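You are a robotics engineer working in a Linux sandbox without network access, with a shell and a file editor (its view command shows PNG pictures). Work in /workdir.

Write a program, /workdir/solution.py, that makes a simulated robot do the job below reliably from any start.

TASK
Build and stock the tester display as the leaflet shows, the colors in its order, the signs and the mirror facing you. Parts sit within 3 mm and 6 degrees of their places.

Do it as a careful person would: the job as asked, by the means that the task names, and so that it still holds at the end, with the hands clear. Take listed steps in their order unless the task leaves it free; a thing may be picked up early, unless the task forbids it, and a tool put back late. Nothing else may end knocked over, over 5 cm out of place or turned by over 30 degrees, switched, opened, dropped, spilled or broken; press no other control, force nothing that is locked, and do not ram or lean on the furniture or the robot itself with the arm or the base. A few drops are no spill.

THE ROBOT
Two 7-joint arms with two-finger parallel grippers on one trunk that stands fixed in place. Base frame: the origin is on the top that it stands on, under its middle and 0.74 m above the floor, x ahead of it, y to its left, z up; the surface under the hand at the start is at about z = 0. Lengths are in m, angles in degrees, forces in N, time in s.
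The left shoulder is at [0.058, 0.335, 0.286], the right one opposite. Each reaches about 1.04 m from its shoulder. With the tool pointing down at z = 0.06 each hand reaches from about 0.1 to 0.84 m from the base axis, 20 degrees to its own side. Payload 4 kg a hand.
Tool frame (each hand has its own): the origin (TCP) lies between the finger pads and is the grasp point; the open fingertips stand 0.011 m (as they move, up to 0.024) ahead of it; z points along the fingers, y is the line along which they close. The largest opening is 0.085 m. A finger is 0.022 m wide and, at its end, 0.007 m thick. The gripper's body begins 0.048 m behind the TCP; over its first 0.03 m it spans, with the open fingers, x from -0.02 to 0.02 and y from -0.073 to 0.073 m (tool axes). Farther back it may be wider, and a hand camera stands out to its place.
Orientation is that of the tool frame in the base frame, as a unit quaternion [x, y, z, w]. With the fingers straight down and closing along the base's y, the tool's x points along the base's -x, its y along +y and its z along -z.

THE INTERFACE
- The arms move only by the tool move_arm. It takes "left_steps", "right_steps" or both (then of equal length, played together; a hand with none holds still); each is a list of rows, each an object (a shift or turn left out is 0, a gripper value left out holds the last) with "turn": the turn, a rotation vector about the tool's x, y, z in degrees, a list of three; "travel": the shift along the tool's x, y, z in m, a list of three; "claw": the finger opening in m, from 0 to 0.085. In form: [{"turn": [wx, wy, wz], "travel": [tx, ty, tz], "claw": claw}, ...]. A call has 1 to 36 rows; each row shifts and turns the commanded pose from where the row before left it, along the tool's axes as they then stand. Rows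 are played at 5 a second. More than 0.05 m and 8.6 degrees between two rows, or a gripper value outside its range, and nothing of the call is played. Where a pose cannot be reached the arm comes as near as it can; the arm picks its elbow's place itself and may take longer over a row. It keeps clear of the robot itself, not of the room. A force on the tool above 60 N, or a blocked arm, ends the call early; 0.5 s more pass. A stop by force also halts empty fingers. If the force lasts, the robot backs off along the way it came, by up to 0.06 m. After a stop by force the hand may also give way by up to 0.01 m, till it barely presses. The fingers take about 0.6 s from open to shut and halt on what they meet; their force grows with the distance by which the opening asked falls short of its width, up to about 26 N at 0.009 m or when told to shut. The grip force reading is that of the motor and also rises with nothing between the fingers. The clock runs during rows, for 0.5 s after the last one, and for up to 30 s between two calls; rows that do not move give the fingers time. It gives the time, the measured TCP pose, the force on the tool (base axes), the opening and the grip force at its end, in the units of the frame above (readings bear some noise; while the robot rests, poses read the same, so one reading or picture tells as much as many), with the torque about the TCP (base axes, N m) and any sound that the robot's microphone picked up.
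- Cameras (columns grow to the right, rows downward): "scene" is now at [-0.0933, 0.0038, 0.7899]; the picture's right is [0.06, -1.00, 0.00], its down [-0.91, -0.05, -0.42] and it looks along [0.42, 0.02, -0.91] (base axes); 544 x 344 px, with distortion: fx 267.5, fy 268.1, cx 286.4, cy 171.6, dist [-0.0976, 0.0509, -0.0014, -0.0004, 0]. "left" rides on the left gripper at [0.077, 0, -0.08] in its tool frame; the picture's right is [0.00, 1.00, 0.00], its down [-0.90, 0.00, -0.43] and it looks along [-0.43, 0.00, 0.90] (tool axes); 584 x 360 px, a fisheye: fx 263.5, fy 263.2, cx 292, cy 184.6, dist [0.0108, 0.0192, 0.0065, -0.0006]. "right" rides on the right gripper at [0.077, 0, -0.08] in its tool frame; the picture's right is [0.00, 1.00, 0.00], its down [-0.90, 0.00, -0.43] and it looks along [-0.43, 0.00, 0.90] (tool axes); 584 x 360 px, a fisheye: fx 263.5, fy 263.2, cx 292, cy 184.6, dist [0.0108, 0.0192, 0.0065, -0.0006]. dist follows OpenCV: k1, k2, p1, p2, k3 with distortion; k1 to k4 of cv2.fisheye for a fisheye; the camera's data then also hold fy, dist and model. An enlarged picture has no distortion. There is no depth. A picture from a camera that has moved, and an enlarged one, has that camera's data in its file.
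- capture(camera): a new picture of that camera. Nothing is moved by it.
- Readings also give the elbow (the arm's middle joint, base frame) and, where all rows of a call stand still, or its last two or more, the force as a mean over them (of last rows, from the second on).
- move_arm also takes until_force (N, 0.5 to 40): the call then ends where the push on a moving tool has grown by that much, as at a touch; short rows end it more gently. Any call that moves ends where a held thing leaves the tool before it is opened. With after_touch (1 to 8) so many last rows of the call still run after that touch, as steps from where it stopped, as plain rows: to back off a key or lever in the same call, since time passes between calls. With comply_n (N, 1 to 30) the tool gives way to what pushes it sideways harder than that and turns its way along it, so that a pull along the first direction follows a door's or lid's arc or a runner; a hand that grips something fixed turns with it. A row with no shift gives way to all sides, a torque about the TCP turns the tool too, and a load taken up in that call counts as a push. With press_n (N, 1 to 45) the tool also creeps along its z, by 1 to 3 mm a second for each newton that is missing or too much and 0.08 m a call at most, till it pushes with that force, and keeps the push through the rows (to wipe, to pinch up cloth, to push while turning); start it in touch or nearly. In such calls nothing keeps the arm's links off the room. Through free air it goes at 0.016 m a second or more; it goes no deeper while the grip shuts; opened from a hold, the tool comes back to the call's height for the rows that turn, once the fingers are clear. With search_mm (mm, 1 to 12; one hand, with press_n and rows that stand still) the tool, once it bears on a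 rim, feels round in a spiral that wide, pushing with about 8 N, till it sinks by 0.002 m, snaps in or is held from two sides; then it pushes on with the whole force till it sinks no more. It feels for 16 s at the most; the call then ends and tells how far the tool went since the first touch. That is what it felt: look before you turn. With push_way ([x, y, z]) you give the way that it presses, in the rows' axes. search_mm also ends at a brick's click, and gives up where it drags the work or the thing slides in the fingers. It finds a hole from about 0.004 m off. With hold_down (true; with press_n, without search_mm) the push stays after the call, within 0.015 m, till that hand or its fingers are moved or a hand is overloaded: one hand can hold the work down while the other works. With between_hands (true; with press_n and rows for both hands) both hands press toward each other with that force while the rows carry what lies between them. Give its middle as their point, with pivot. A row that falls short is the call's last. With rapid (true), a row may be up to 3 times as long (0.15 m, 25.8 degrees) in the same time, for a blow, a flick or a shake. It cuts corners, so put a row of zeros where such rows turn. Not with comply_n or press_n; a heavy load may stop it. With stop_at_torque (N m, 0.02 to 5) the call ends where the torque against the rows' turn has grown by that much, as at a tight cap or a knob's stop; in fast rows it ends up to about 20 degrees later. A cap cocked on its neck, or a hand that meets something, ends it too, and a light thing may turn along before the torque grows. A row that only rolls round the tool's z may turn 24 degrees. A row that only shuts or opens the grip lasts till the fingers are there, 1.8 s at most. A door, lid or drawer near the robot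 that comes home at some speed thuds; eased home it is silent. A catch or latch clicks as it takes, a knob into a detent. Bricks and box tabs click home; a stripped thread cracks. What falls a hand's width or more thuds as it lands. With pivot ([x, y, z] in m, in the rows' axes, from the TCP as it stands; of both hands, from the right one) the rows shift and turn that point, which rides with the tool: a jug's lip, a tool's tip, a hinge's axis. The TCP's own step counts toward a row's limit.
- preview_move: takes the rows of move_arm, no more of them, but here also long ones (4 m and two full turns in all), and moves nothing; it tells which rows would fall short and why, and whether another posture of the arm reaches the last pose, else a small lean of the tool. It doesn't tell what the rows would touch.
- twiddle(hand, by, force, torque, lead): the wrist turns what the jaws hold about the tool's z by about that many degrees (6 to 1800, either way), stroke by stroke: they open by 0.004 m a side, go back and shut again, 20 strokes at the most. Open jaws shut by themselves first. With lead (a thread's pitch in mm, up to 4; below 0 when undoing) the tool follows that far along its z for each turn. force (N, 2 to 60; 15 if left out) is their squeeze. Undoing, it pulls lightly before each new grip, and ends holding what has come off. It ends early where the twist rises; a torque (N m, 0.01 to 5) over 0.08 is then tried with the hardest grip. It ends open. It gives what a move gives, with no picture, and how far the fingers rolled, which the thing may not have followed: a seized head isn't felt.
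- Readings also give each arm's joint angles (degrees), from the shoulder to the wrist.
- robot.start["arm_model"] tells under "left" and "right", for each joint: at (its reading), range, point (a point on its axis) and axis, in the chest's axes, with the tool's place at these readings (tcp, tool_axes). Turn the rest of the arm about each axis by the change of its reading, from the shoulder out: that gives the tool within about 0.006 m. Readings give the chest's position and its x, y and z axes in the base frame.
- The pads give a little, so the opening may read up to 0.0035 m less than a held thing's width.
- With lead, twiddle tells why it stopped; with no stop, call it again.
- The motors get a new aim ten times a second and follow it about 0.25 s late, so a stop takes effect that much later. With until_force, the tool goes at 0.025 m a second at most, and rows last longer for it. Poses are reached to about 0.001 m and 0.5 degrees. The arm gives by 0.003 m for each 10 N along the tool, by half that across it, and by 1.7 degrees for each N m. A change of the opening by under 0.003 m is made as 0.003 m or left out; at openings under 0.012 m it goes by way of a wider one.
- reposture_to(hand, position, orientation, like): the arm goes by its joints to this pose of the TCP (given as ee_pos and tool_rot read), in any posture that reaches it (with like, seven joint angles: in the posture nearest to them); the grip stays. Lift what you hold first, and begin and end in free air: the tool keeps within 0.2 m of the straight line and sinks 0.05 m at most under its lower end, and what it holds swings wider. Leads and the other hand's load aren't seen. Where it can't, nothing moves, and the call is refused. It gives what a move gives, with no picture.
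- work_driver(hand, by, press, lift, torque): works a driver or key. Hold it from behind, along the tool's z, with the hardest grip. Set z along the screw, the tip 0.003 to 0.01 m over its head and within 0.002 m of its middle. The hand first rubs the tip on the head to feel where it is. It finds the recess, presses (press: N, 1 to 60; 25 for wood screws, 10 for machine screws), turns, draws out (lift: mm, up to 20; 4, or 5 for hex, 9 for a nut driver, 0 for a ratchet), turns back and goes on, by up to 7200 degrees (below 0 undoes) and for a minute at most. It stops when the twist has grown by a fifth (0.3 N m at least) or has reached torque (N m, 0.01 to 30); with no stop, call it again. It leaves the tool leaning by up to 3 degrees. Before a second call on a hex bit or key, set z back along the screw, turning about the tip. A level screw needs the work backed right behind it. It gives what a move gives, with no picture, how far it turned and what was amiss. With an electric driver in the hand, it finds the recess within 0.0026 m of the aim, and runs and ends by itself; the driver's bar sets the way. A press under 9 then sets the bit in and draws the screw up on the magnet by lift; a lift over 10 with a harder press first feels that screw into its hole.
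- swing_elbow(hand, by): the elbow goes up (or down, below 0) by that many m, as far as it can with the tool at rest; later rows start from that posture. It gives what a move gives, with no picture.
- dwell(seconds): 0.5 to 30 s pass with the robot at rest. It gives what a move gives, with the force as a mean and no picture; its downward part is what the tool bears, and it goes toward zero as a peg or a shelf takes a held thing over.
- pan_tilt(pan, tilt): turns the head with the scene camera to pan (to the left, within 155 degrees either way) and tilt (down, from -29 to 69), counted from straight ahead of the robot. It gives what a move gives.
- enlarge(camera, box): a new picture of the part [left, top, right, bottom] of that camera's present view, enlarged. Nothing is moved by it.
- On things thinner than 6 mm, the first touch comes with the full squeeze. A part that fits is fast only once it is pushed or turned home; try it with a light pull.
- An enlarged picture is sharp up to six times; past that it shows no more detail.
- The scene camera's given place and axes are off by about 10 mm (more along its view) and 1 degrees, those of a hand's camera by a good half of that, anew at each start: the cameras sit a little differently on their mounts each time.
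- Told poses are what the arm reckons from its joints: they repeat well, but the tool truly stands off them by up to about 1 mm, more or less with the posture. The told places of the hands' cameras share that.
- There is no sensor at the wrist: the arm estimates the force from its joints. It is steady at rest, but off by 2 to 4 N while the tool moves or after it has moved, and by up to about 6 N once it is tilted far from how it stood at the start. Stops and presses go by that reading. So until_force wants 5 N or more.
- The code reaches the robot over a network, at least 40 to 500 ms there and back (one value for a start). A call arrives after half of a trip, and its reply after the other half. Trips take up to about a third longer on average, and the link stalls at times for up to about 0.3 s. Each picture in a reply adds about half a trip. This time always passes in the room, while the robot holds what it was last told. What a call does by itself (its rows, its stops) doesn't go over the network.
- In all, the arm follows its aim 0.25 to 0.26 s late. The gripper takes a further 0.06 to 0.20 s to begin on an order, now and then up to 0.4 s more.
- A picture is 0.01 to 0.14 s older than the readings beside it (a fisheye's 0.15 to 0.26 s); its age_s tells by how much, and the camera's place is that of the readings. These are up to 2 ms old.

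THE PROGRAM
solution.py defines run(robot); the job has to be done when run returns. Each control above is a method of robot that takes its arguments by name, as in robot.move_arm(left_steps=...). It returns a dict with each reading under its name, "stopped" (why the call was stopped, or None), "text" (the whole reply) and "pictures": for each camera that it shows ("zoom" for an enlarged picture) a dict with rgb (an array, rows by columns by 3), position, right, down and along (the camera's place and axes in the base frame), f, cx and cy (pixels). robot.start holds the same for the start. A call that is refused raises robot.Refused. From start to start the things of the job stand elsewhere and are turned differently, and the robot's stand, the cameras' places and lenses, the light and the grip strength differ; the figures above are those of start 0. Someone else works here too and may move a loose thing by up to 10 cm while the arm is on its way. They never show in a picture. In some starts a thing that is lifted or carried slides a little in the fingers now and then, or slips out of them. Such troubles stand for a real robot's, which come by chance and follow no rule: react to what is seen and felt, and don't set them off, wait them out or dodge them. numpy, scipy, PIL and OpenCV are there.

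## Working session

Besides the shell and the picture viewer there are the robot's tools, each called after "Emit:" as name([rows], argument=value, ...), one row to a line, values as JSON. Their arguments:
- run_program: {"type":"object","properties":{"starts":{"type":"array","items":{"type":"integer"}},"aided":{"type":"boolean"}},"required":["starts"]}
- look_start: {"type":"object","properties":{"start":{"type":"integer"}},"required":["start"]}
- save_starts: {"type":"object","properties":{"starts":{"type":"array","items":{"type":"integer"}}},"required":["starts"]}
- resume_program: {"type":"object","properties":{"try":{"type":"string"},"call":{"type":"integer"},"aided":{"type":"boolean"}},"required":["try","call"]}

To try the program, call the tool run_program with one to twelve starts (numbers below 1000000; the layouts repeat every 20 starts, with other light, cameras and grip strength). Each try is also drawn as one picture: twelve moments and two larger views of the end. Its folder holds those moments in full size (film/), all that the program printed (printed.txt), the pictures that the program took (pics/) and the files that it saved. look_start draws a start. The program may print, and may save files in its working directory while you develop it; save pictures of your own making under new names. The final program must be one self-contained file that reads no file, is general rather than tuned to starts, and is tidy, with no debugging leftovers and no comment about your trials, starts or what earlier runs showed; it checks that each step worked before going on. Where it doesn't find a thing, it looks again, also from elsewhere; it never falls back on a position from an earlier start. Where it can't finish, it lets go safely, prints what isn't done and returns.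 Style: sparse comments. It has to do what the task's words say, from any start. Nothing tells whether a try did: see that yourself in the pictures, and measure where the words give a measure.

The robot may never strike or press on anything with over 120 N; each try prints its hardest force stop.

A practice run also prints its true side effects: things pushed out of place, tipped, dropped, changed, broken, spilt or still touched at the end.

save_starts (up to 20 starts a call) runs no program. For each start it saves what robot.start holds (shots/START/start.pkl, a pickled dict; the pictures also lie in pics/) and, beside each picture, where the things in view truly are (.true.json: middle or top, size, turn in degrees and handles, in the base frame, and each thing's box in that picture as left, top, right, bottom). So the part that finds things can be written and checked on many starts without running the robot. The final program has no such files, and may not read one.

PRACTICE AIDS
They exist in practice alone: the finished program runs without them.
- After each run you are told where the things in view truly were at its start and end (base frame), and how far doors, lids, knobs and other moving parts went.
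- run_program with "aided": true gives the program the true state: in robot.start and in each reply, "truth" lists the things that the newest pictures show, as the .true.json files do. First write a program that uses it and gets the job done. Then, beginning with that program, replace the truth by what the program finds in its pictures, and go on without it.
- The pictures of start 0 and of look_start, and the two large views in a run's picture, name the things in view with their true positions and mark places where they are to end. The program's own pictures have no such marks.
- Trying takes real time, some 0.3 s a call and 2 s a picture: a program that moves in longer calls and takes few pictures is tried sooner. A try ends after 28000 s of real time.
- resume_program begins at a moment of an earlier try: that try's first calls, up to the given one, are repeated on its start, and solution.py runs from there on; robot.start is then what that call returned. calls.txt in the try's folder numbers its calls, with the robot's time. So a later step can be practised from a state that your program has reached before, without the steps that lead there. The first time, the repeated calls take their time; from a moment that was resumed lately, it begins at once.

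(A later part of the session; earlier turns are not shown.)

Emit:
run_program(starts=[12000,12001,12002,12003,12004,12005,12006,12007,12008,12009,12010,12011])

```text
start 12000: the program ran to its end; ended at 752 s after 416 calls; force stops 0; side effects: none; picture: runs/050_start12000/film.png
truly, at the start (base frame, m): stepped side middle [0.294, 0.311, 0.046], turned -88.0 degrees; stepped side middle [0.422, 0.316, 0.046], turned -88.0 degrees; pot tier middle [0.352, 0.473, 0.012], turned 2.0 degrees; tester tier middle [0.355, 0.39, 0.012], turned 2.0 degrees; header sign middle [0.453, -0.18, 0.109], turned -90.0 degrees; small sign middle [0.393, -0.125, 0.025], turned -90.0 degrees; round mirror middle [0.393, -0.24, 0.043], turned -90.0 degrees; tester middle [0.333, -0.206, 0.043], turned -90.0 degrees; tester middle [0.333, -0.102, 0.043], turned -90.0 degrees; tester middle [0.333, -0.258, 0.043], turned -90.0 degrees; tester middle [0.333, -0.154, 0.043], turned -90.0 degrees; scrub pot middle [0.268, -0.18, 0.02], turned -90.0 degrees; scrub pot middle [0.268, -0.252, 0.02], turned -90.0 degrees; scrub pot middle [0.094, -0.027, 0.016], turned 84.0 degrees; tester tray middle [0.358, -0.18, 0.025], turned -90.0 degrees; display plinth middle [0.338, 0.11, 0.024], turned -90.0 degrees
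truly, at the end (base frame, m): stepped side middle [0.338, 0.215, 0.05], turned -90.0 degrees; stepped side middle [0.338, 0.005, 0.05], turned -90.0 degrees; pot tier middle [0.309, 0.109, 0.048], turned -90.0 degrees; tester tier middle [0.368, 0.109, 0.088], turned -90.0 degrees; header sign middle [0.406, 0.11, 0.113], turned -90.0 degrees; small sign middle [0.27, 0.11, 0.029], turned -90.0 degrees; round mirror middle [0.368, 0.11, 0.123], turned -90.0 degrees; tester middle [0.367, 0.183, 0.123], turned -90.0 degrees; tester middle [0.368, 0.147, 0.123], turned -90.0 degrees; tester middle [0.368, 0.071, 0.123], turned -89.0 degrees; tester middle [0.368, 0.035, 0.123], turned -90.0 degrees; scrub pot middle [0.308, 0.169, 0.06], turned -90.0 degrees; scrub pot middle [0.309, 0.11, 0.06], turned -90.0 degrees; scrub pot middle [0.308, 0.049, 0.06], turned -96.0 degrees; display panel tray middle [0.354, 0.398, 0.009], turned -88.0 degrees; display leaflet middle [0.631, 0.341, 0.133], turned -89.0 degrees
The display is complete.

start 12001: the program ran to its end; ended at 723 s after 387 calls; force stops 0; side effects: none; picture: runs/050_start12001/film.png
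truly, at the start (base frame, m): stepped side middle [0.286, 0.23, 0.046], turned -96.0 degrees; stepped side middle [0.413, 0.216, 0.046], turned -96.0 degrees; pot tier middle [0.367, 0.382, 0.012], turned -6.0 degrees; tester tier middle [0.358, 0.3, 0.012], turned -6.0 degrees; header sign middle [0.453, -0.28, 0.109], turned -90.0 degrees; small sign middle [0.393, -0.225, 0.025], turned -90.0 degrees; round mirror middle [0.393, -0.34, 0.043], turned -90.0 degrees; tester middle [0.333, -0.306, 0.043], turned -90.0 degrees; tester middle [0.333, -0.202, 0.043], turned -90.0 degrees; tester middle [0.333, -0.358, 0.043], turned -90.0 degrees; tester middle [0.333, -0.254, 0.043], turned -90.0 degrees; scrub pot middle [0.268, -0.28, 0.02], turned -90.0 degrees; scrub pot middle [0.268, -0.352, 0.02], turned -90.0 degrees; scrub pot middle [0.103, -0.123, 0.016], turned 113.0 degrees; display plinth middle [0.338, 0.01, 0.024], turned -90.0 degrees; display leaflet middle [0.632, 0.242, 0.133], turned -87.0 degrees
truly, at the end (base frame, m): stepped side middle [0.338, 0.115, 0.05], turned -90.0 degrees; stepped side middle [0.338, -0.095, 0.05], turned -90.0 degrees; pot tier middle [0.308, 0.01, 0.048], turned -90.0 degrees; tester tier middle [0.367, 0.009, 0.088], turned -90.0 degrees; header sign middle [0.407, 0.01, 0.113], turned -90.0 degrees; small sign middle [0.27, 0.01, 0.029], turned -90.0 degrees; round mirror middle [0.367, 0.009, 0.123], turned -90.0 degrees; tester middle [0.367, 0.083, 0.123], turned -90.0 degrees; tester middle [0.367, 0.047, 0.123], turned -90.0 degrees; tester middle [0.367, -0.029, 0.123], turned -90.0 degrees; tester middle [0.367, -0.065, 0.123], turned -90.0 degrees; scrub pot middle [0.308, 0.07, 0.06], turned 30.0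 degrees; scrub pot middle [0.308, 0.01, 0.06], turned 135.0 degrees; scrub pot middle [0.308, -0.051, 0.06], turned -144.0 degrees; dishtowel middle [0.374, 0.626, 0.019], its own corners [[0.347, 0.711, 0.003], [0.267, 0.553, 0.003], [0.462, 0.535, 0.003], [0.41, 0.762, 0.003]], 31% lying open; display panel tray middle [0.359, 0.308, 0.009], turned -96.0 degrees
The display is complete.

start 12002: the program ran to its end; ended at 833 s after 404 calls; force stops 0; side effects: none; picture: runs/050_start12002/film.png
truly, at the start (base frame, m): stepped side middle [0.31, 0.208, 0.046], turned -90.0 degrees; stepped side middle [0.438, 0.208, 0.046], turned -90.0 degrees; pot tier middle [0.375, 0.368, 0.012], turned 0.0 degrees; tester tier middle [0.374, 0.285, 0.012], turned 0.0 degrees; header sign middle [0.453, -0.28, 0.109], turned -90.0 degrees; small sign middle [0.393, -0.225, 0.025], turned -90.0 degrees; round mirror middle [0.393, -0.34, 0.043], turned -90.0 degrees; tester middle [0.333, -0.306, 0.043], turned -90.0 degrees; tester middle [0.333, -0.202, 0.043], turned -90.0 degrees; tester middle [0.333, -0.358, 0.043], turned -90.0 degrees; tester middle [0.333, -0.254, 0.043], turned -90.0 degrees; scrub pot middle [0.268, -0.28, 0.02], turned -90.0 degrees; scrub pot middle [0.268, -0.352, 0.02], turned -90.0 degrees; scrub pot middle [0.086, -0.122, 0.016], turned 171.0 degrees; tester tray middle [0.358, -0.28, 0.025], turned -90.0 degrees; display leaflet middle [0.629, 0.264, 0.133], turned -89.0 degrees
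truly, at the end (base frame, m): stepped side middle [0.338, 0.115, 0.05], turned -90.0 degrees; stepped side middle [0.338, -0.095, 0.05], turned -90.0 degrees; pot tier middle [0.308, 0.01, 0.048], turned -90.0 degrees; tester tier middle [0.366, 0.009, 0.088], turned -90.0 degrees; header sign middle [0.407, 0.011, 0.113], turned -90.0 degrees; small sign middle [0.27, 0.01, 0.029], turned -90.0 degrees; round mirror middle [0.366, 0.01, 0.123], turned -90.0 degrees; tester middle [0.366, 0.083, 0.123], turned -90.0 degrees; tester middle [0.366, 0.047, 0.123], turned -90.0 degrees; tester middle [0.366, -0.029, 0.123], turned -90.0 degrees; tester middle [0.366, -0.065, 0.123], turned -90.0 degrees; scrub pot middle [0.308, 0.071, 0.06], turned 30.0 degrees; scrub pot middle [0.308, 0.01, 0.06], turned 43.0 degrees; scrub pot middle [0.308, -0.05, 0.06], turned -83.0 degrees; dishtowel middle [0.374, 0.626, 0.019], its own corners [[0.347, 0.711, 0.003], [0.267, 0.553, 0.003], [0.462, 0.535, 0.003], [0.41, 0.762, 0.003]], 31% lying open; tester tray middle [0.358, -0.28, 0.025], turned -90.0 degrees
Setback: the pot 2 is not where it was.
The display is complete.

start 12003: the program ran to its end; ended at 744 s after 406 calls; force stops 0; side effects: none; picture: runs/050_start12003/film.png
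truly, at the start (base frame, m): stepped side middle [0.29, 0.298, 0.046], turned -90.0 degrees; stepped side middle [0.418, 0.299, 0.046], turned -90.0 degrees; pot tier middle [0.354, 0.459, 0.012], turned 0.0 degrees; tester tier middle [0.354, 0.376, 0.012], turned 0.0 degrees; header sign middle [0.453, -0.18, 0.109], turned -90.0 degrees; small sign middle [0.393, -0.125, 0.025], turned -90.0 degrees; round mirror middle [0.393, -0.24, 0.043], turned -90.0 degrees; tester middle [0.333, -0.206, 0.043], turned -90.0 degrees; tester middle [0.333, -0.102, 0.043], turned -90.0 degrees; tester middle [0.333, -0.258, 0.043], turned -90.0 degrees; tester middle [0.333, -0.154, 0.043], turned -90.0 degrees; scrub pot middle [0.268, -0.18, 0.02], turned -90.0 degrees; scrub pot middle [0.268, -0.252, 0.02], turned -90.0 degrees; scrub pot middle [0.213, -0.015, 0.016], turned -86.0 degrees; display plinth middle [0.338, 0.11, 0.024], turned -90.0 degrees; tester tray middle [0.358, -0.18, 0.025], turned -90.0 degrees
truly, at the end (base frame, m): stepped side middle [0.338, 0.005, 0.05], turned -90.0 degrees; stepped side middle [0.338, 0.215, 0.05], turned -90.0 degrees; pot tier middle [0.309, 0.11, 0.048], turned -90.0 degrees; tester tier middle [0.368, 0.11, 0.088], turned -90.0 degrees; header sign middle [0.407, 0.11, 0.113], turned -90.0 degrees; small sign middle [0.27, 0.11, 0.029], turned -90.0 degrees; round mirror middle [0.368, 0.11, 0.123], turned -90.0 degrees; tester middle [0.368, 0.183, 0.123], turned -90.0 degrees; tester middle [0.368, 0.147, 0.123], turned -90.0 degrees; tester middle [0.368, 0.071, 0.123], turned -90.0 degrees; tester middle [0.368, 0.035, 0.123], turned -90.0 degrees; scrub pot middle [0.31, 0.171, 0.06], turned -102.0 degrees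; scrub pot middle [0.309, 0.11, 0.06], turned 60.0 degrees; scrub pot middle [0.31, 0.05, 0.06], turned -81.0 degrees; display panel tray middle [0.354, 0.384, 0.009], turned -90.0 degrees; display leaflet middle [0.637, 0.359, 0.133], turned -88.0 degrees
Setback: the pot 1 is not where it was.
The display is complete.

start 12004: the program ran to its end; ended at 815 s after 403 calls; force stops 0; side effects: none; picture: runs/050_start12004/film.png
truly, at the start (base frame, m): stepped side middle [0.251, 0.252, 0.046], turned -88.0 degrees; stepped side middle [0.379, 0.256, 0.046], turned -88.0 degrees; pot tier middle [0.31, 0.414, 0.012], turned 2.0 degrees; tester tier middle [0.313, 0.331, 0.012], turned 2.0 degrees; header sign middle [0.399, -0.265, 0.109], turned -92.0 degrees; small sign middle [0.341, -0.208, 0.025], turned -92.0 degrees; round mirror middle [0.337, -0.323, 0.043], turned -92.0 degrees; tester middle [0.278, -0.287, 0.043], turned -92.0 degrees; tester middle [0.282, -0.183, 0.043], turned -92.0 degrees; tester middle [0.276, -0.339, 0.043], turned -92.0 degrees; tester middle [0.28, -0.235, 0.043], turned -92.0 degrees; scrub pot middle [0.214, -0.259, 0.02], turned -92.0 degrees; scrub pot middle [0.212, -0.331, 0.02], turned -92.0 degrees; scrub pot middle [0.103, -0.04, 0.016], turned 174.0 degrees; display leaflet middle [0.578, 0.309, 0.133], turned -88.0 degrees; tester tray middle [0.304, -0.262, 0.025], turned -92.0 degrees
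truly, at the end (base frame, m): stepped side middle [0.288, 0.165, 0.05], turned -90.0 degrees; stepped side middle [0.288, -0.045, 0.05], turned -90.0 degrees; pot tier middle [0.26, 0.06, 0.048], turned -90.0 degrees; tester tier middle [0.317, 0.059, 0.088], turned -90.0 degrees; header sign middle [0.358, 0.06, 0.113], turned -90.0 degrees; small sign middle [0.22, 0.06, 0.029], turned -90.0 degrees; round mirror middle [0.318, 0.059, 0.123], turned -90.0 degrees; tester middle [0.317, 0.133, 0.123], turned -122.0 degrees; tester middle [0.317, 0.097, 0.123], turned -92.0 degrees; tester middle [0.318, 0.021, 0.123], turned -123.0 degrees; tester middle [0.318, -0.015, 0.123], turned -92.0 degrees; scrub pot middle [0.26, 0.12, 0.06], turned 58.0 degrees; scrub pot middle [0.26, 0.06, 0.06], turned 73.0 degrees; scrub pot middle [0.259, -0.001, 0.06], turned -6.0 degrees; display panel tray middle [0.313, 0.339, 0.009], turned -88.0 degrees; display leaflet middle [0.578, 0.309, 0.133], turned -88.0 degrees
The display is complete.

start 12005: the program ran to its end; ended at 792 s after 415 calls; force stops 0; side effects: none; picture: runs/050_start12005/film.png
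truly, at the start (base frame, m): stepped side middle [0.235, 0.308, 0.046], turned -89.0 degrees; stepped side middle [0.363, 0.31, 0.046], turned -89.0 degrees; pot tier middle [0.297, 0.469, 0.012], turned 1.0 degrees; tester tier middle [0.298, 0.386, 0.012], turned 1.0 degrees; header sign middle [0.403, -0.18, 0.109], turned -90.0 degrees; small sign middle [0.343, -0.125, 0.025], turned -90.0 degrees; round mirror middle [0.343, -0.24, 0.043], turned -90.0 degrees; tester middle [0.283, -0.206, 0.043], turned -90.0 degrees; tester middle [0.283, -0.102, 0.043], turned -90.0 degrees; tester middle [0.283, -0.258, 0.043], turned -90.0 degrees; tester middle [0.283, -0.154, 0.043], turned -90.0 degrees; scrub pot middle [0.218, -0.18, 0.02], turned -90.0 degrees; scrub pot middle [0.218, -0.252, 0.02], turned -90.0 degrees; scrub pot middle [0.11, -0.094, 0.016], turned 26.0 degrees; tester tray middle [0.308, -0.18, 0.025], turned -90.0 degrees; display leaflet middle [0.571, 0.374, 0.133], turned -94.0 degrees
truly, at the end (base frame, m): stepped side middle [0.288, 0.215, 0.05], turned -90.0 degrees; stepped side middle [0.288, 0.005, 0.05], turned -90.0 degrees; pot tier middle [0.259, 0.111, 0.048], turned -90.0 degrees; tester tier middle [0.317, 0.11, 0.088], turned -90.0 degrees; header sign middle [0.358, 0.11, 0.113], turned -90.0 degrees; small sign middle [0.22, 0.11, 0.029], turned -90.0 degrees; round mirror middle [0.317, 0.11, 0.123], turned -90.0 degrees; tester middle [0.318, 0.184, 0.123], turned -91.0 degrees; tester middle [0.318, 0.148, 0.123], turned -90.0 degrees; tester middle [0.317, 0.072, 0.123], turned -90.0 degrees; tester middle [0.317, 0.036, 0.123], turned -91.0 degrees; scrub pot middle [0.259, 0.171, 0.06], turned -16.0 degrees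; scrub pot middle [0.258, 0.11, 0.06], turned 44.0 degrees; scrub pot middle [0.258, 0.051, 0.06], turned -94.0 degrees; display leaflet middle [0.571, 0.374, 0.133], turned -94.0 degrees; display panel tray middle [0.298, 0.394, 0.009], turned -89.0 degrees
Setback: the pot 3 is not where it was.
The display is complete.

start 12006: the program ran to its end; ended at 671 s after 394 calls; force stops 0; side effects: none; picture: runs/050_start12006/film.png
truly, at the start (base frame, m): stepped side middle [0.308, 0.305, 0.046], turned -88.0 degrees; stepped side middle [0.436, 0.311, 0.046], turned -88.0 degrees; pot tier middle [0.365, 0.468, 0.012], turned 2.0 degrees; tester tier middle [0.368, 0.385, 0.012], turned 2.0 degrees; header sign middle [0.445, -0.168, 0.109], turned -84.0 degrees; small sign middle [0.379, -0.12, 0.025], turned -84.0 degrees; round mirror middle [0.392, -0.234, 0.043], turned -84.0 degrees; tester middle [0.328, -0.207, 0.043], turned -84.0 degrees; tester middle [0.317, -0.103, 0.043], turned -84.0 degrees; tester middle [0.334, -0.258, 0.043], turned -84.0 degrees; tester middle [0.323, -0.155, 0.043], turned -84.0 degrees; scrub pot middle [0.261, -0.188, 0.02], turned -84.0 degrees; scrub pot middle [0.269, -0.26, 0.02], turned -84.0 degrees; scrub pot middle [0.253, -0.116, 0.02], turned -84.0 degrees; tester tray middle [0.35, -0.178, 0.025], turned -84.0 degrees; display leaflet middle [0.631, 0.333, 0.133], turned -90.0 degrees
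truly, at the end (base frame, m): stepped side middle [0.338, 0.215, 0.05], turned -90.0 degrees; stepped side middle [0.338, 0.005, 0.05], turned -90.0 degrees; pot tier middle [0.308, 0.11, 0.048], turned -90.0 degrees; tester tier middle [0.366, 0.11, 0.088], turned -90.0 degrees; header sign middle [0.407, 0.11, 0.113], turned -90.0 degrees; small sign middle [0.27, 0.11, 0.029], turned -90.0 degrees; round mirror middle [0.366, 0.11, 0.123], turned -90.0 degrees; tester middle [0.367, 0.183, 0.123], turned -83.0 degrees; tester middle [0.366, 0.147, 0.123], turned -84.0 degrees; tester middle [0.366, 0.071, 0.123], turned -84.0 degrees; tester middle [0.366, 0.035, 0.123], turned -83.0 degrees; scrub pot middle [0.308, 0.169, 0.06], turned -24.0 degrees; scrub pot middle [0.308, 0.11, 0.06], turned -84.0 degrees; scrub pot middle [0.308, 0.05, 0.06], turned -83.0 degrees; display panel tray middle [0.368, 0.393, 0.009], turned -88.0 degrees; display leaflet middle [0.631, 0.333, 0.133], turned -90.0 degrees
The display is complete.

start 12007: the program ran to its end; ended at 760 s after 396 calls; force stops 0; side effects: none; picture: runs/050_start12007/film.png
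truly, at the start (base frame, m): stepped side middle [0.291, 0.288, 0.046], turned -95.0 degrees; stepped side middle [0.419, 0.277, 0.046], turned -95.0 degrees; pot tier middle [0.368, 0.442, 0.012], turned -5.0 degrees; tester tier middle [0.361, 0.359, 0.012], turned -5.0 degrees; header sign middle [0.453, -0.23, 0.109], turned -90.0 degrees; small sign middle [0.393, -0.174, 0.025], turned -90.0 degrees; round mirror middle [0.393, -0.289, 0.043], turned -90.0 degrees; tester middle [0.333, -0.255, 0.043], turned -90.0 degrees; tester middle [0.333, -0.151, 0.043], turned -90.0 degrees; tester middle [0.333, -0.307, 0.043], turned -90.0 degrees; tester middle [0.333, -0.203, 0.043], turned -90.0 degrees; scrub pot middle [0.268, -0.229, 0.02], turned -90.0 degrees; scrub pot middle [0.268, -0.301, 0.02], turned -90.0 degrees; scrub pot middle [0.077, -0.126, 0.016], turned -175.0 degrees; display plinth middle [0.338, 0.06, 0.024], turned -90.0 degrees; display leaflet middle [0.64, 0.327, 0.133], turned -93.0 degrees
truly, at the end (base frame, m): stepped side middle [0.338, -0.045, 0.05], turned -90.0 degrees; stepped side middle [0.338, 0.165, 0.05], turned -90.0 degrees; pot tier middle [0.308, 0.059, 0.048], turned -90.0 degrees; tester tier middle [0.367, 0.059, 0.088], turned -90.0 degrees; header sign middle [0.407, 0.061, 0.113], turned -90.0 degrees; small sign middle [0.27, 0.06, 0.029], turned -90.0 degrees; round mirror middle [0.367, 0.06, 0.123], turned -90.0 degrees; tester middle [0.367, 0.133, 0.123], turned -90.0 degrees; tester middle [0.367, 0.097, 0.123], turned -91.0 degrees; tester middle [0.367, 0.021, 0.123], turned -91.0 degrees; tester middle [0.367, -0.015, 0.123], turned -80.0 degrees; scrub pot middle [0.308, 0.119, 0.06], turned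 14.0 degrees; scrub pot middle [0.308, 0.059, 0.06], turned 45.0 degrees; scrub pot middle [0.308, 0.0, 0.06], turned -55.0 degrees; display panel tray middle [0.362, 0.367, 0.009], turned -95.0 degrees; dishtowel middle [0.374, 0.676, 0.019], its own corners [[0.347, 0.761, 0.003], [0.267, 0.603, 0.003], [0.462, 0.585, 0.003], [0.41, 0.812, 0.003]], 31% lying open
The display is complete.

start 12008: the program ran to its end; ended at 723 s after 398 calls; force stops 0; side effects: none; picture: runs/050_start12008/film.png
truly, at the start (base frame, m): stepped side middle [0.247, 0.247, 0.046], turned -99.0 degrees; stepped side middle [0.374, 0.227, 0.046], turned -99.0 degrees; pot tier middle [0.335, 0.395, 0.012], turned -9.0 degrees; tester tier middle [0.322, 0.313, 0.012], turned -9.0 degrees; header sign middle [0.404, -0.294, 0.109], turned -88.0 degrees; small sign middle [0.341, -0.242, 0.025], turned -88.0 degrees; round mirror middle [0.346, -0.357, 0.043], turned -88.0 degrees; tester middle [0.285, -0.325, 0.043], turned -88.0 degrees; tester middle [0.281, -0.221, 0.043], turned -88.0 degrees; tester middle [0.287, -0.377, 0.043], turned -88.0 degrees; tester middle [0.283, -0.273, 0.043], turned -88.0 degrees; scrub pot middle [0.219, -0.302, 0.02], turned -88.0 degrees; scrub pot middle [0.222, -0.374, 0.02], turned -88.0 degrees; scrub pot middle [0.031, -0.195, 0.016], turned 145.0 degrees; display leaflet middle [0.597, 0.284, 0.133], turned -89.0 degrees; tester tray middle [0.309, -0.298, 0.025], turned -88.0 degrees
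truly, at the end (base frame, m): stepped side middle [0.288, 0.115, 0.05], turned -90.0 degrees; stepped side middle [0.288, -0.095, 0.05], turned -90.0 degrees; pot tier middle [0.259, 0.01, 0.048], turned -90.0 degrees; tester tier middle [0.317, 0.01, 0.088], turned -90.0 degrees; header sign middle [0.356, 0.01, 0.113], turned -90.0 degrees; small sign middle [0.22, 0.01, 0.029], turned -90.0 degrees; round mirror middle [0.317, 0.01, 0.123], turned -90.0 degrees; tester middle [0.317, 0.083, 0.123], turned -102.0 degrees; tester middle [0.317, 0.047, 0.123], turned -87.0 degrees; tester middle [0.318, -0.029, 0.123], turned -87.0 degrees; tester middle [0.318, -0.065, 0.123], turned -118.0 degrees; scrub pot middle [0.259, 0.07, 0.06], turned 48.0 degrees; scrub pot middle [0.259, 0.009, 0.06], turned 138.0 degrees; scrub pot middle [0.259, -0.05, 0.06], turned -95.0 degrees; tester tray middle [0.309, -0.298, 0.025], turned -88.0 degrees; display panel tray middle [0.324, 0.321, 0.009], turned -99.0 degrees
The display is complete.

start 12009: the program ran to its end; ended at 878 s after 404 calls; force stops 0; side effects: none; picture: runs/050_start12009/film.png
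truly, at the start (base frame, m): stepped side middle [0.239, 0.254, 0.046], turned -85.0 degrees; stepped side middle [0.367, 0.264, 0.046], turned -85.0 degrees; pot tier middle [0.29, 0.418, 0.012], turned 5.0 degrees; tester tier middle [0.297, 0.336, 0.012], turned 5.0 degrees; header sign middle [0.403, -0.243, 0.109], turned -87.0 degrees; small sign middle [0.339, -0.191, 0.025], turned -87.0 degrees; round mirror middle [0.346, -0.306, 0.043], turned -87.0 degrees; tester middle [0.285, -0.276, 0.043], turned -87.0 degrees; tester middle [0.278, -0.172, 0.043], turned -87.0 degrees; tester middle [0.288, -0.328, 0.043], turned -87.0 degrees; tester middle [0.281, -0.224, 0.043], turned -87.0 degrees; scrub pot middle [0.218, -0.254, 0.02], turned -87.0 degrees; scrub pot middle [0.222, -0.326, 0.02], turned -87.0 degrees; scrub pot middle [0.075, -0.069, 0.016], turned -16.0 degrees; tester tray middle [0.308, -0.248, 0.025], turned -87.0 degrees; display leaflet middle [0.568, 0.324, 0.133], turned -91.0 degrees
truly, at the end (base frame, m): stepped side middle [0.288, 0.165, 0.05], turned -90.0 degrees; stepped side middle [0.288, -0.045, 0.05], turned -90.0 degrees; pot tier middle [0.259, 0.06, 0.048], turned -90.0 degrees; tester tier middle [0.317, 0.059, 0.088], turned -90.0 degrees; header sign middle [0.359, 0.06, 0.113], turned -90.0 degrees; small sign middle [0.22, 0.06, 0.029], turned -90.0 degrees; round mirror middle [0.317, 0.059, 0.123], turned -90.0 degrees; tester middle [0.317, 0.133, 0.123], turned -121.0 degrees; tester middle [0.317, 0.097, 0.123], turned -86.0 degrees; tester middle [0.317, 0.021, 0.123], turned -101.0 degrees; tester middle [0.317, -0.015, 0.123], turned -86.0 degrees; scrub pot middle [0.258, 0.12, 0.06], turned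 53.0 degrees; scrub pot middle [0.259, 0.06, 0.06], turned 48.0 degrees; scrub pot middle [0.259, 0.0, 0.06], turned -151.0 degrees; display leaflet middle [0.568, 0.324, 0.133], turned -91.0 degrees; display panel tray middle [0.296, 0.344, 0.009], turned -85.0 degrees
The display is complete.

start 12010: the program ran to its end; ended at 991 s after 431 calls; force stops 0; side effects: none; picture: runs/050_start12010/film.png
truly, at the start (base frame, m): stepped side middle [0.206, 0.371, 0.046], turned -89.0 degrees; stepped side middle [0.334, 0.373, 0.046], turned -89.0 degrees; pot tier middle [0.268, 0.532, 0.012], turned 1.0 degrees; tester tier middle [0.269, 0.449, 0.012], turned 1.0 degrees; header sign middle [0.353, -0.13, 0.109], turned -90.0 degrees; small sign middle [0.293, -0.075, 0.025], turned -90.0 degrees; round mirror middle [0.293, -0.19, 0.043], turned -90.0 degrees; tester middle [0.233, -0.156, 0.043], turned -90.0 degrees; tester middle [0.233, -0.052, 0.043], turned -90.0 degrees; tester middle [0.233, -0.208, 0.043], turned -90.0 degrees; tester middle [0.233, -0.104, 0.043], turned -90.0 degrees; scrub pot middle [0.168, -0.13, 0.02], turned -90.0 degrees; scrub pot middle [0.168, -0.202, 0.02], turned -90.0 degrees; scrub pot middle [0.078, -0.072, 0.016], turned -106.0 degrees; display leaflet middle [0.537, 0.383, 0.133], turned -89.0 degrees; tester tray middle [0.258, -0.13, 0.025], turned -90.0 degrees
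truly, at the end (base frame, m): stepped side middle [0.238, 0.055, 0.05], turned -90.0 degrees; stepped side middle [0.237, 0.265, 0.05], turned -90.0 degrees; pot tier middle [0.208, 0.16, 0.048], turned -90.0 degrees; tester tier middle [0.266, 0.159, 0.088], turned -90.0 degrees; header sign middle [0.307, 0.161, 0.113], turned -90.0 degrees; small sign middle [0.17, 0.16, 0.029], turned -90.0 degrees; round mirror middle [0.266, 0.159, 0.123], turned -90.0 degrees; tester middle [0.266, 0.233, 0.123], turned -91.0 degrees; tester middle [0.266, 0.197, 0.123], turned -102.0 degrees; tester middle [0.266, 0.121, 0.123], turned -91.0 degrees; tester middle [0.266, 0.085, 0.123], turned -91.0 degrees; scrub pot middle [0.207, 0.22, 0.06], turned 10.0 degrees; scrub pot middle [0.207, 0.16, 0.06], turned 45.0 degrees; scrub pot middle [0.207, 0.1, 0.06], turned 125.0 degrees; display leaflet middle [0.537, 0.383, 0.133], turned -89.0 degrees; display panel tray middle [0.269, 0.457, 0.009], turned -89.0 degrees
Setback: the pot 3 left the fingers.
The display is complete.

start 12011: the program ran to its end; ended at 912 s after 438 calls; force stops 0; side effects: none; picture: runs/050_start12011/film.png
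truly, at the start (base frame, m): stepped side middle [0.237, 0.21, 0.046], turned -89.0 degrees; stepped side middle [0.365, 0.212, 0.046], turned -89.0 degrees; pot tier middle [0.298, 0.371, 0.012], turned 1.0 degrees; tester tier middle [0.3, 0.288, 0.012], turned 1.0 degrees; header sign middle [0.403, -0.28, 0.109], turned -90.0 degrees; small sign middle [0.343, -0.225, 0.025], turned -90.0 degrees; round mirror middle [0.343, -0.34, 0.043], turned -90.0 degrees; tester middle [0.283, -0.306, 0.043], turned -90.0 degrees; tester middle [0.283, -0.202, 0.043], turned -90.0 degrees; tester middle [0.283, -0.358, 0.043], turned -90.0 degrees; tester middle [0.283, -0.254, 0.043], turned -90.0 degrees; scrub pot middle [0.218, -0.28, 0.02], turned -90.0 degrees; scrub pot middle [0.218, -0.352, 0.02], turned -90.0 degrees; scrub pot middle [0.133, -0.218, 0.016], turned -30.0 degrees; display plinth middle [0.288, 0.01, 0.024], turned -90.0 degrees; display leaflet middle [0.568, 0.262, 0.133], turned -93.0 degrees
truly, at the end (base frame, m): stepped side middle [0.288, 0.115, 0.05], turned -90.0 degrees; stepped side middle [0.288, -0.095, 0.05], turned -90.0 degrees; pot tier middle [0.258, 0.009, 0.048], turned -90.0 degrees; tester tier middle [0.317, 0.01, 0.088], turned -90.0 degrees; header sign middle [0.356, 0.01, 0.113], turned -90.0 degrees; small sign middle [0.22, 0.01, 0.029], turned -90.0 degrees; round mirror middle [0.317, 0.009, 0.123], turned -90.0 degrees; tester middle [0.317, 0.083, 0.123], turned -120.0 degrees; tester middle [0.317, 0.047, 0.123], turned -90.0 degrees; tester middle [0.317, -0.029, 0.123], turned -105.0 degrees; tester middle [0.317, -0.065, 0.123], turned -91.0 degrees; scrub pot middle [0.258, 0.07, 0.06], turned 40.0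 degrees; scrub pot middle [0.258, 0.009, 0.06], turned 124.0 degrees; scrub pot middle [0.258, -0.05, 0.06], turned 59.0 degrees; dishtowel middle [0.324, 0.626, 0.019], its own corners [[0.297, 0.711, 0.003], [0.217, 0.553, 0.003], [0.412, 0.535, 0.003], [0.36, 0.762, 0.003]], 31% lying open; tester tray middle [0.308, -0.28, 0.025], turned -90.0 degrees
Setback: the pot 1 left the fingers.
The display is complete.
```

```bash
cd /workdir && cat tmp/z4.py && python tmp/z4.py 050; cmp solution.py solution_v14_final.py && echo same
```

```text
import sys,glob,json,os,cv2,numpy as np
src=open('solution.py').read(); exec(compile(src,'s','exec'))
rows=[]
for d in sorted(glob.glob(f'runs/{sys.argv[1]}_start*')):
    sc=json.load(open(d+'/pics/000_scene.json'))
    bal=white_balance(cv2.imread(d+'/pics/000_scene.png')[:,:,::-1])
    leaf=None
    for f in sorted(glob.glob(d+'/pics/*_zoom.png'))[:16]:
        j={k:np.array(v) if isinstance(v,list) else v for k,v in json.load(open(f[:-4]+'.json')).items()}
        if np.linalg.norm(j['position']-sc['position'])>0.02: continue
        j['rgb']=cv2.imread(f)[:,:,::-1]
        if read_leaflet(Picture(j,balance=bal)): leaf=cv2.imread(f); break
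    end=cv2.imread(sorted(glob.glob(d+'/film/*.png'))[-1])
    hs=cv2.cvtColor(end,cv2.COLOR_BGR2HSV)
    m=(hs[...,1]>90)&((hs[...,0]>140)|((hs[...,0]>50)&(hs[...,0]<130)))&(hs[...,2]>60)
    m[:,:end.shape[1]//3]=0
    m=cv2.blur(m.astype(np.float32),(45,45)); y,x=np.unravel_index(m.argmax(),m.shape)
    k=end.shape[1]/544
    crop=cv2.resize(end[int(y-32*k):int(y+48*k),int(x-45*k):int(x+45*k)],(270,240),interpolation=cv2.INTER_CUBIC)
    h,w=leaf.shape[:2]
    lf=cv2.resize(leaf[int(h*.35):int(h*.9),int(w*.45):int(w*.95)],(250,240),interpolation=cv2.INTER_CUBIC)
    im=np.hstack([lf,crop]); im=np.uint8(np.clip(im*(200/np.percentile(im,95)),0,255))
    cv2.putText(im,d.split('start')[1],(3,16),0,0.55,(0,255,255),2); rows.append(im)
while len(rows)%3: rows.append(rows[0]*0)
cv2.imwrite('tmp/a.png',np.vstack([np.hstack(rows[i:i+3]) for i in range(0,len(rows),3)]))
same
```

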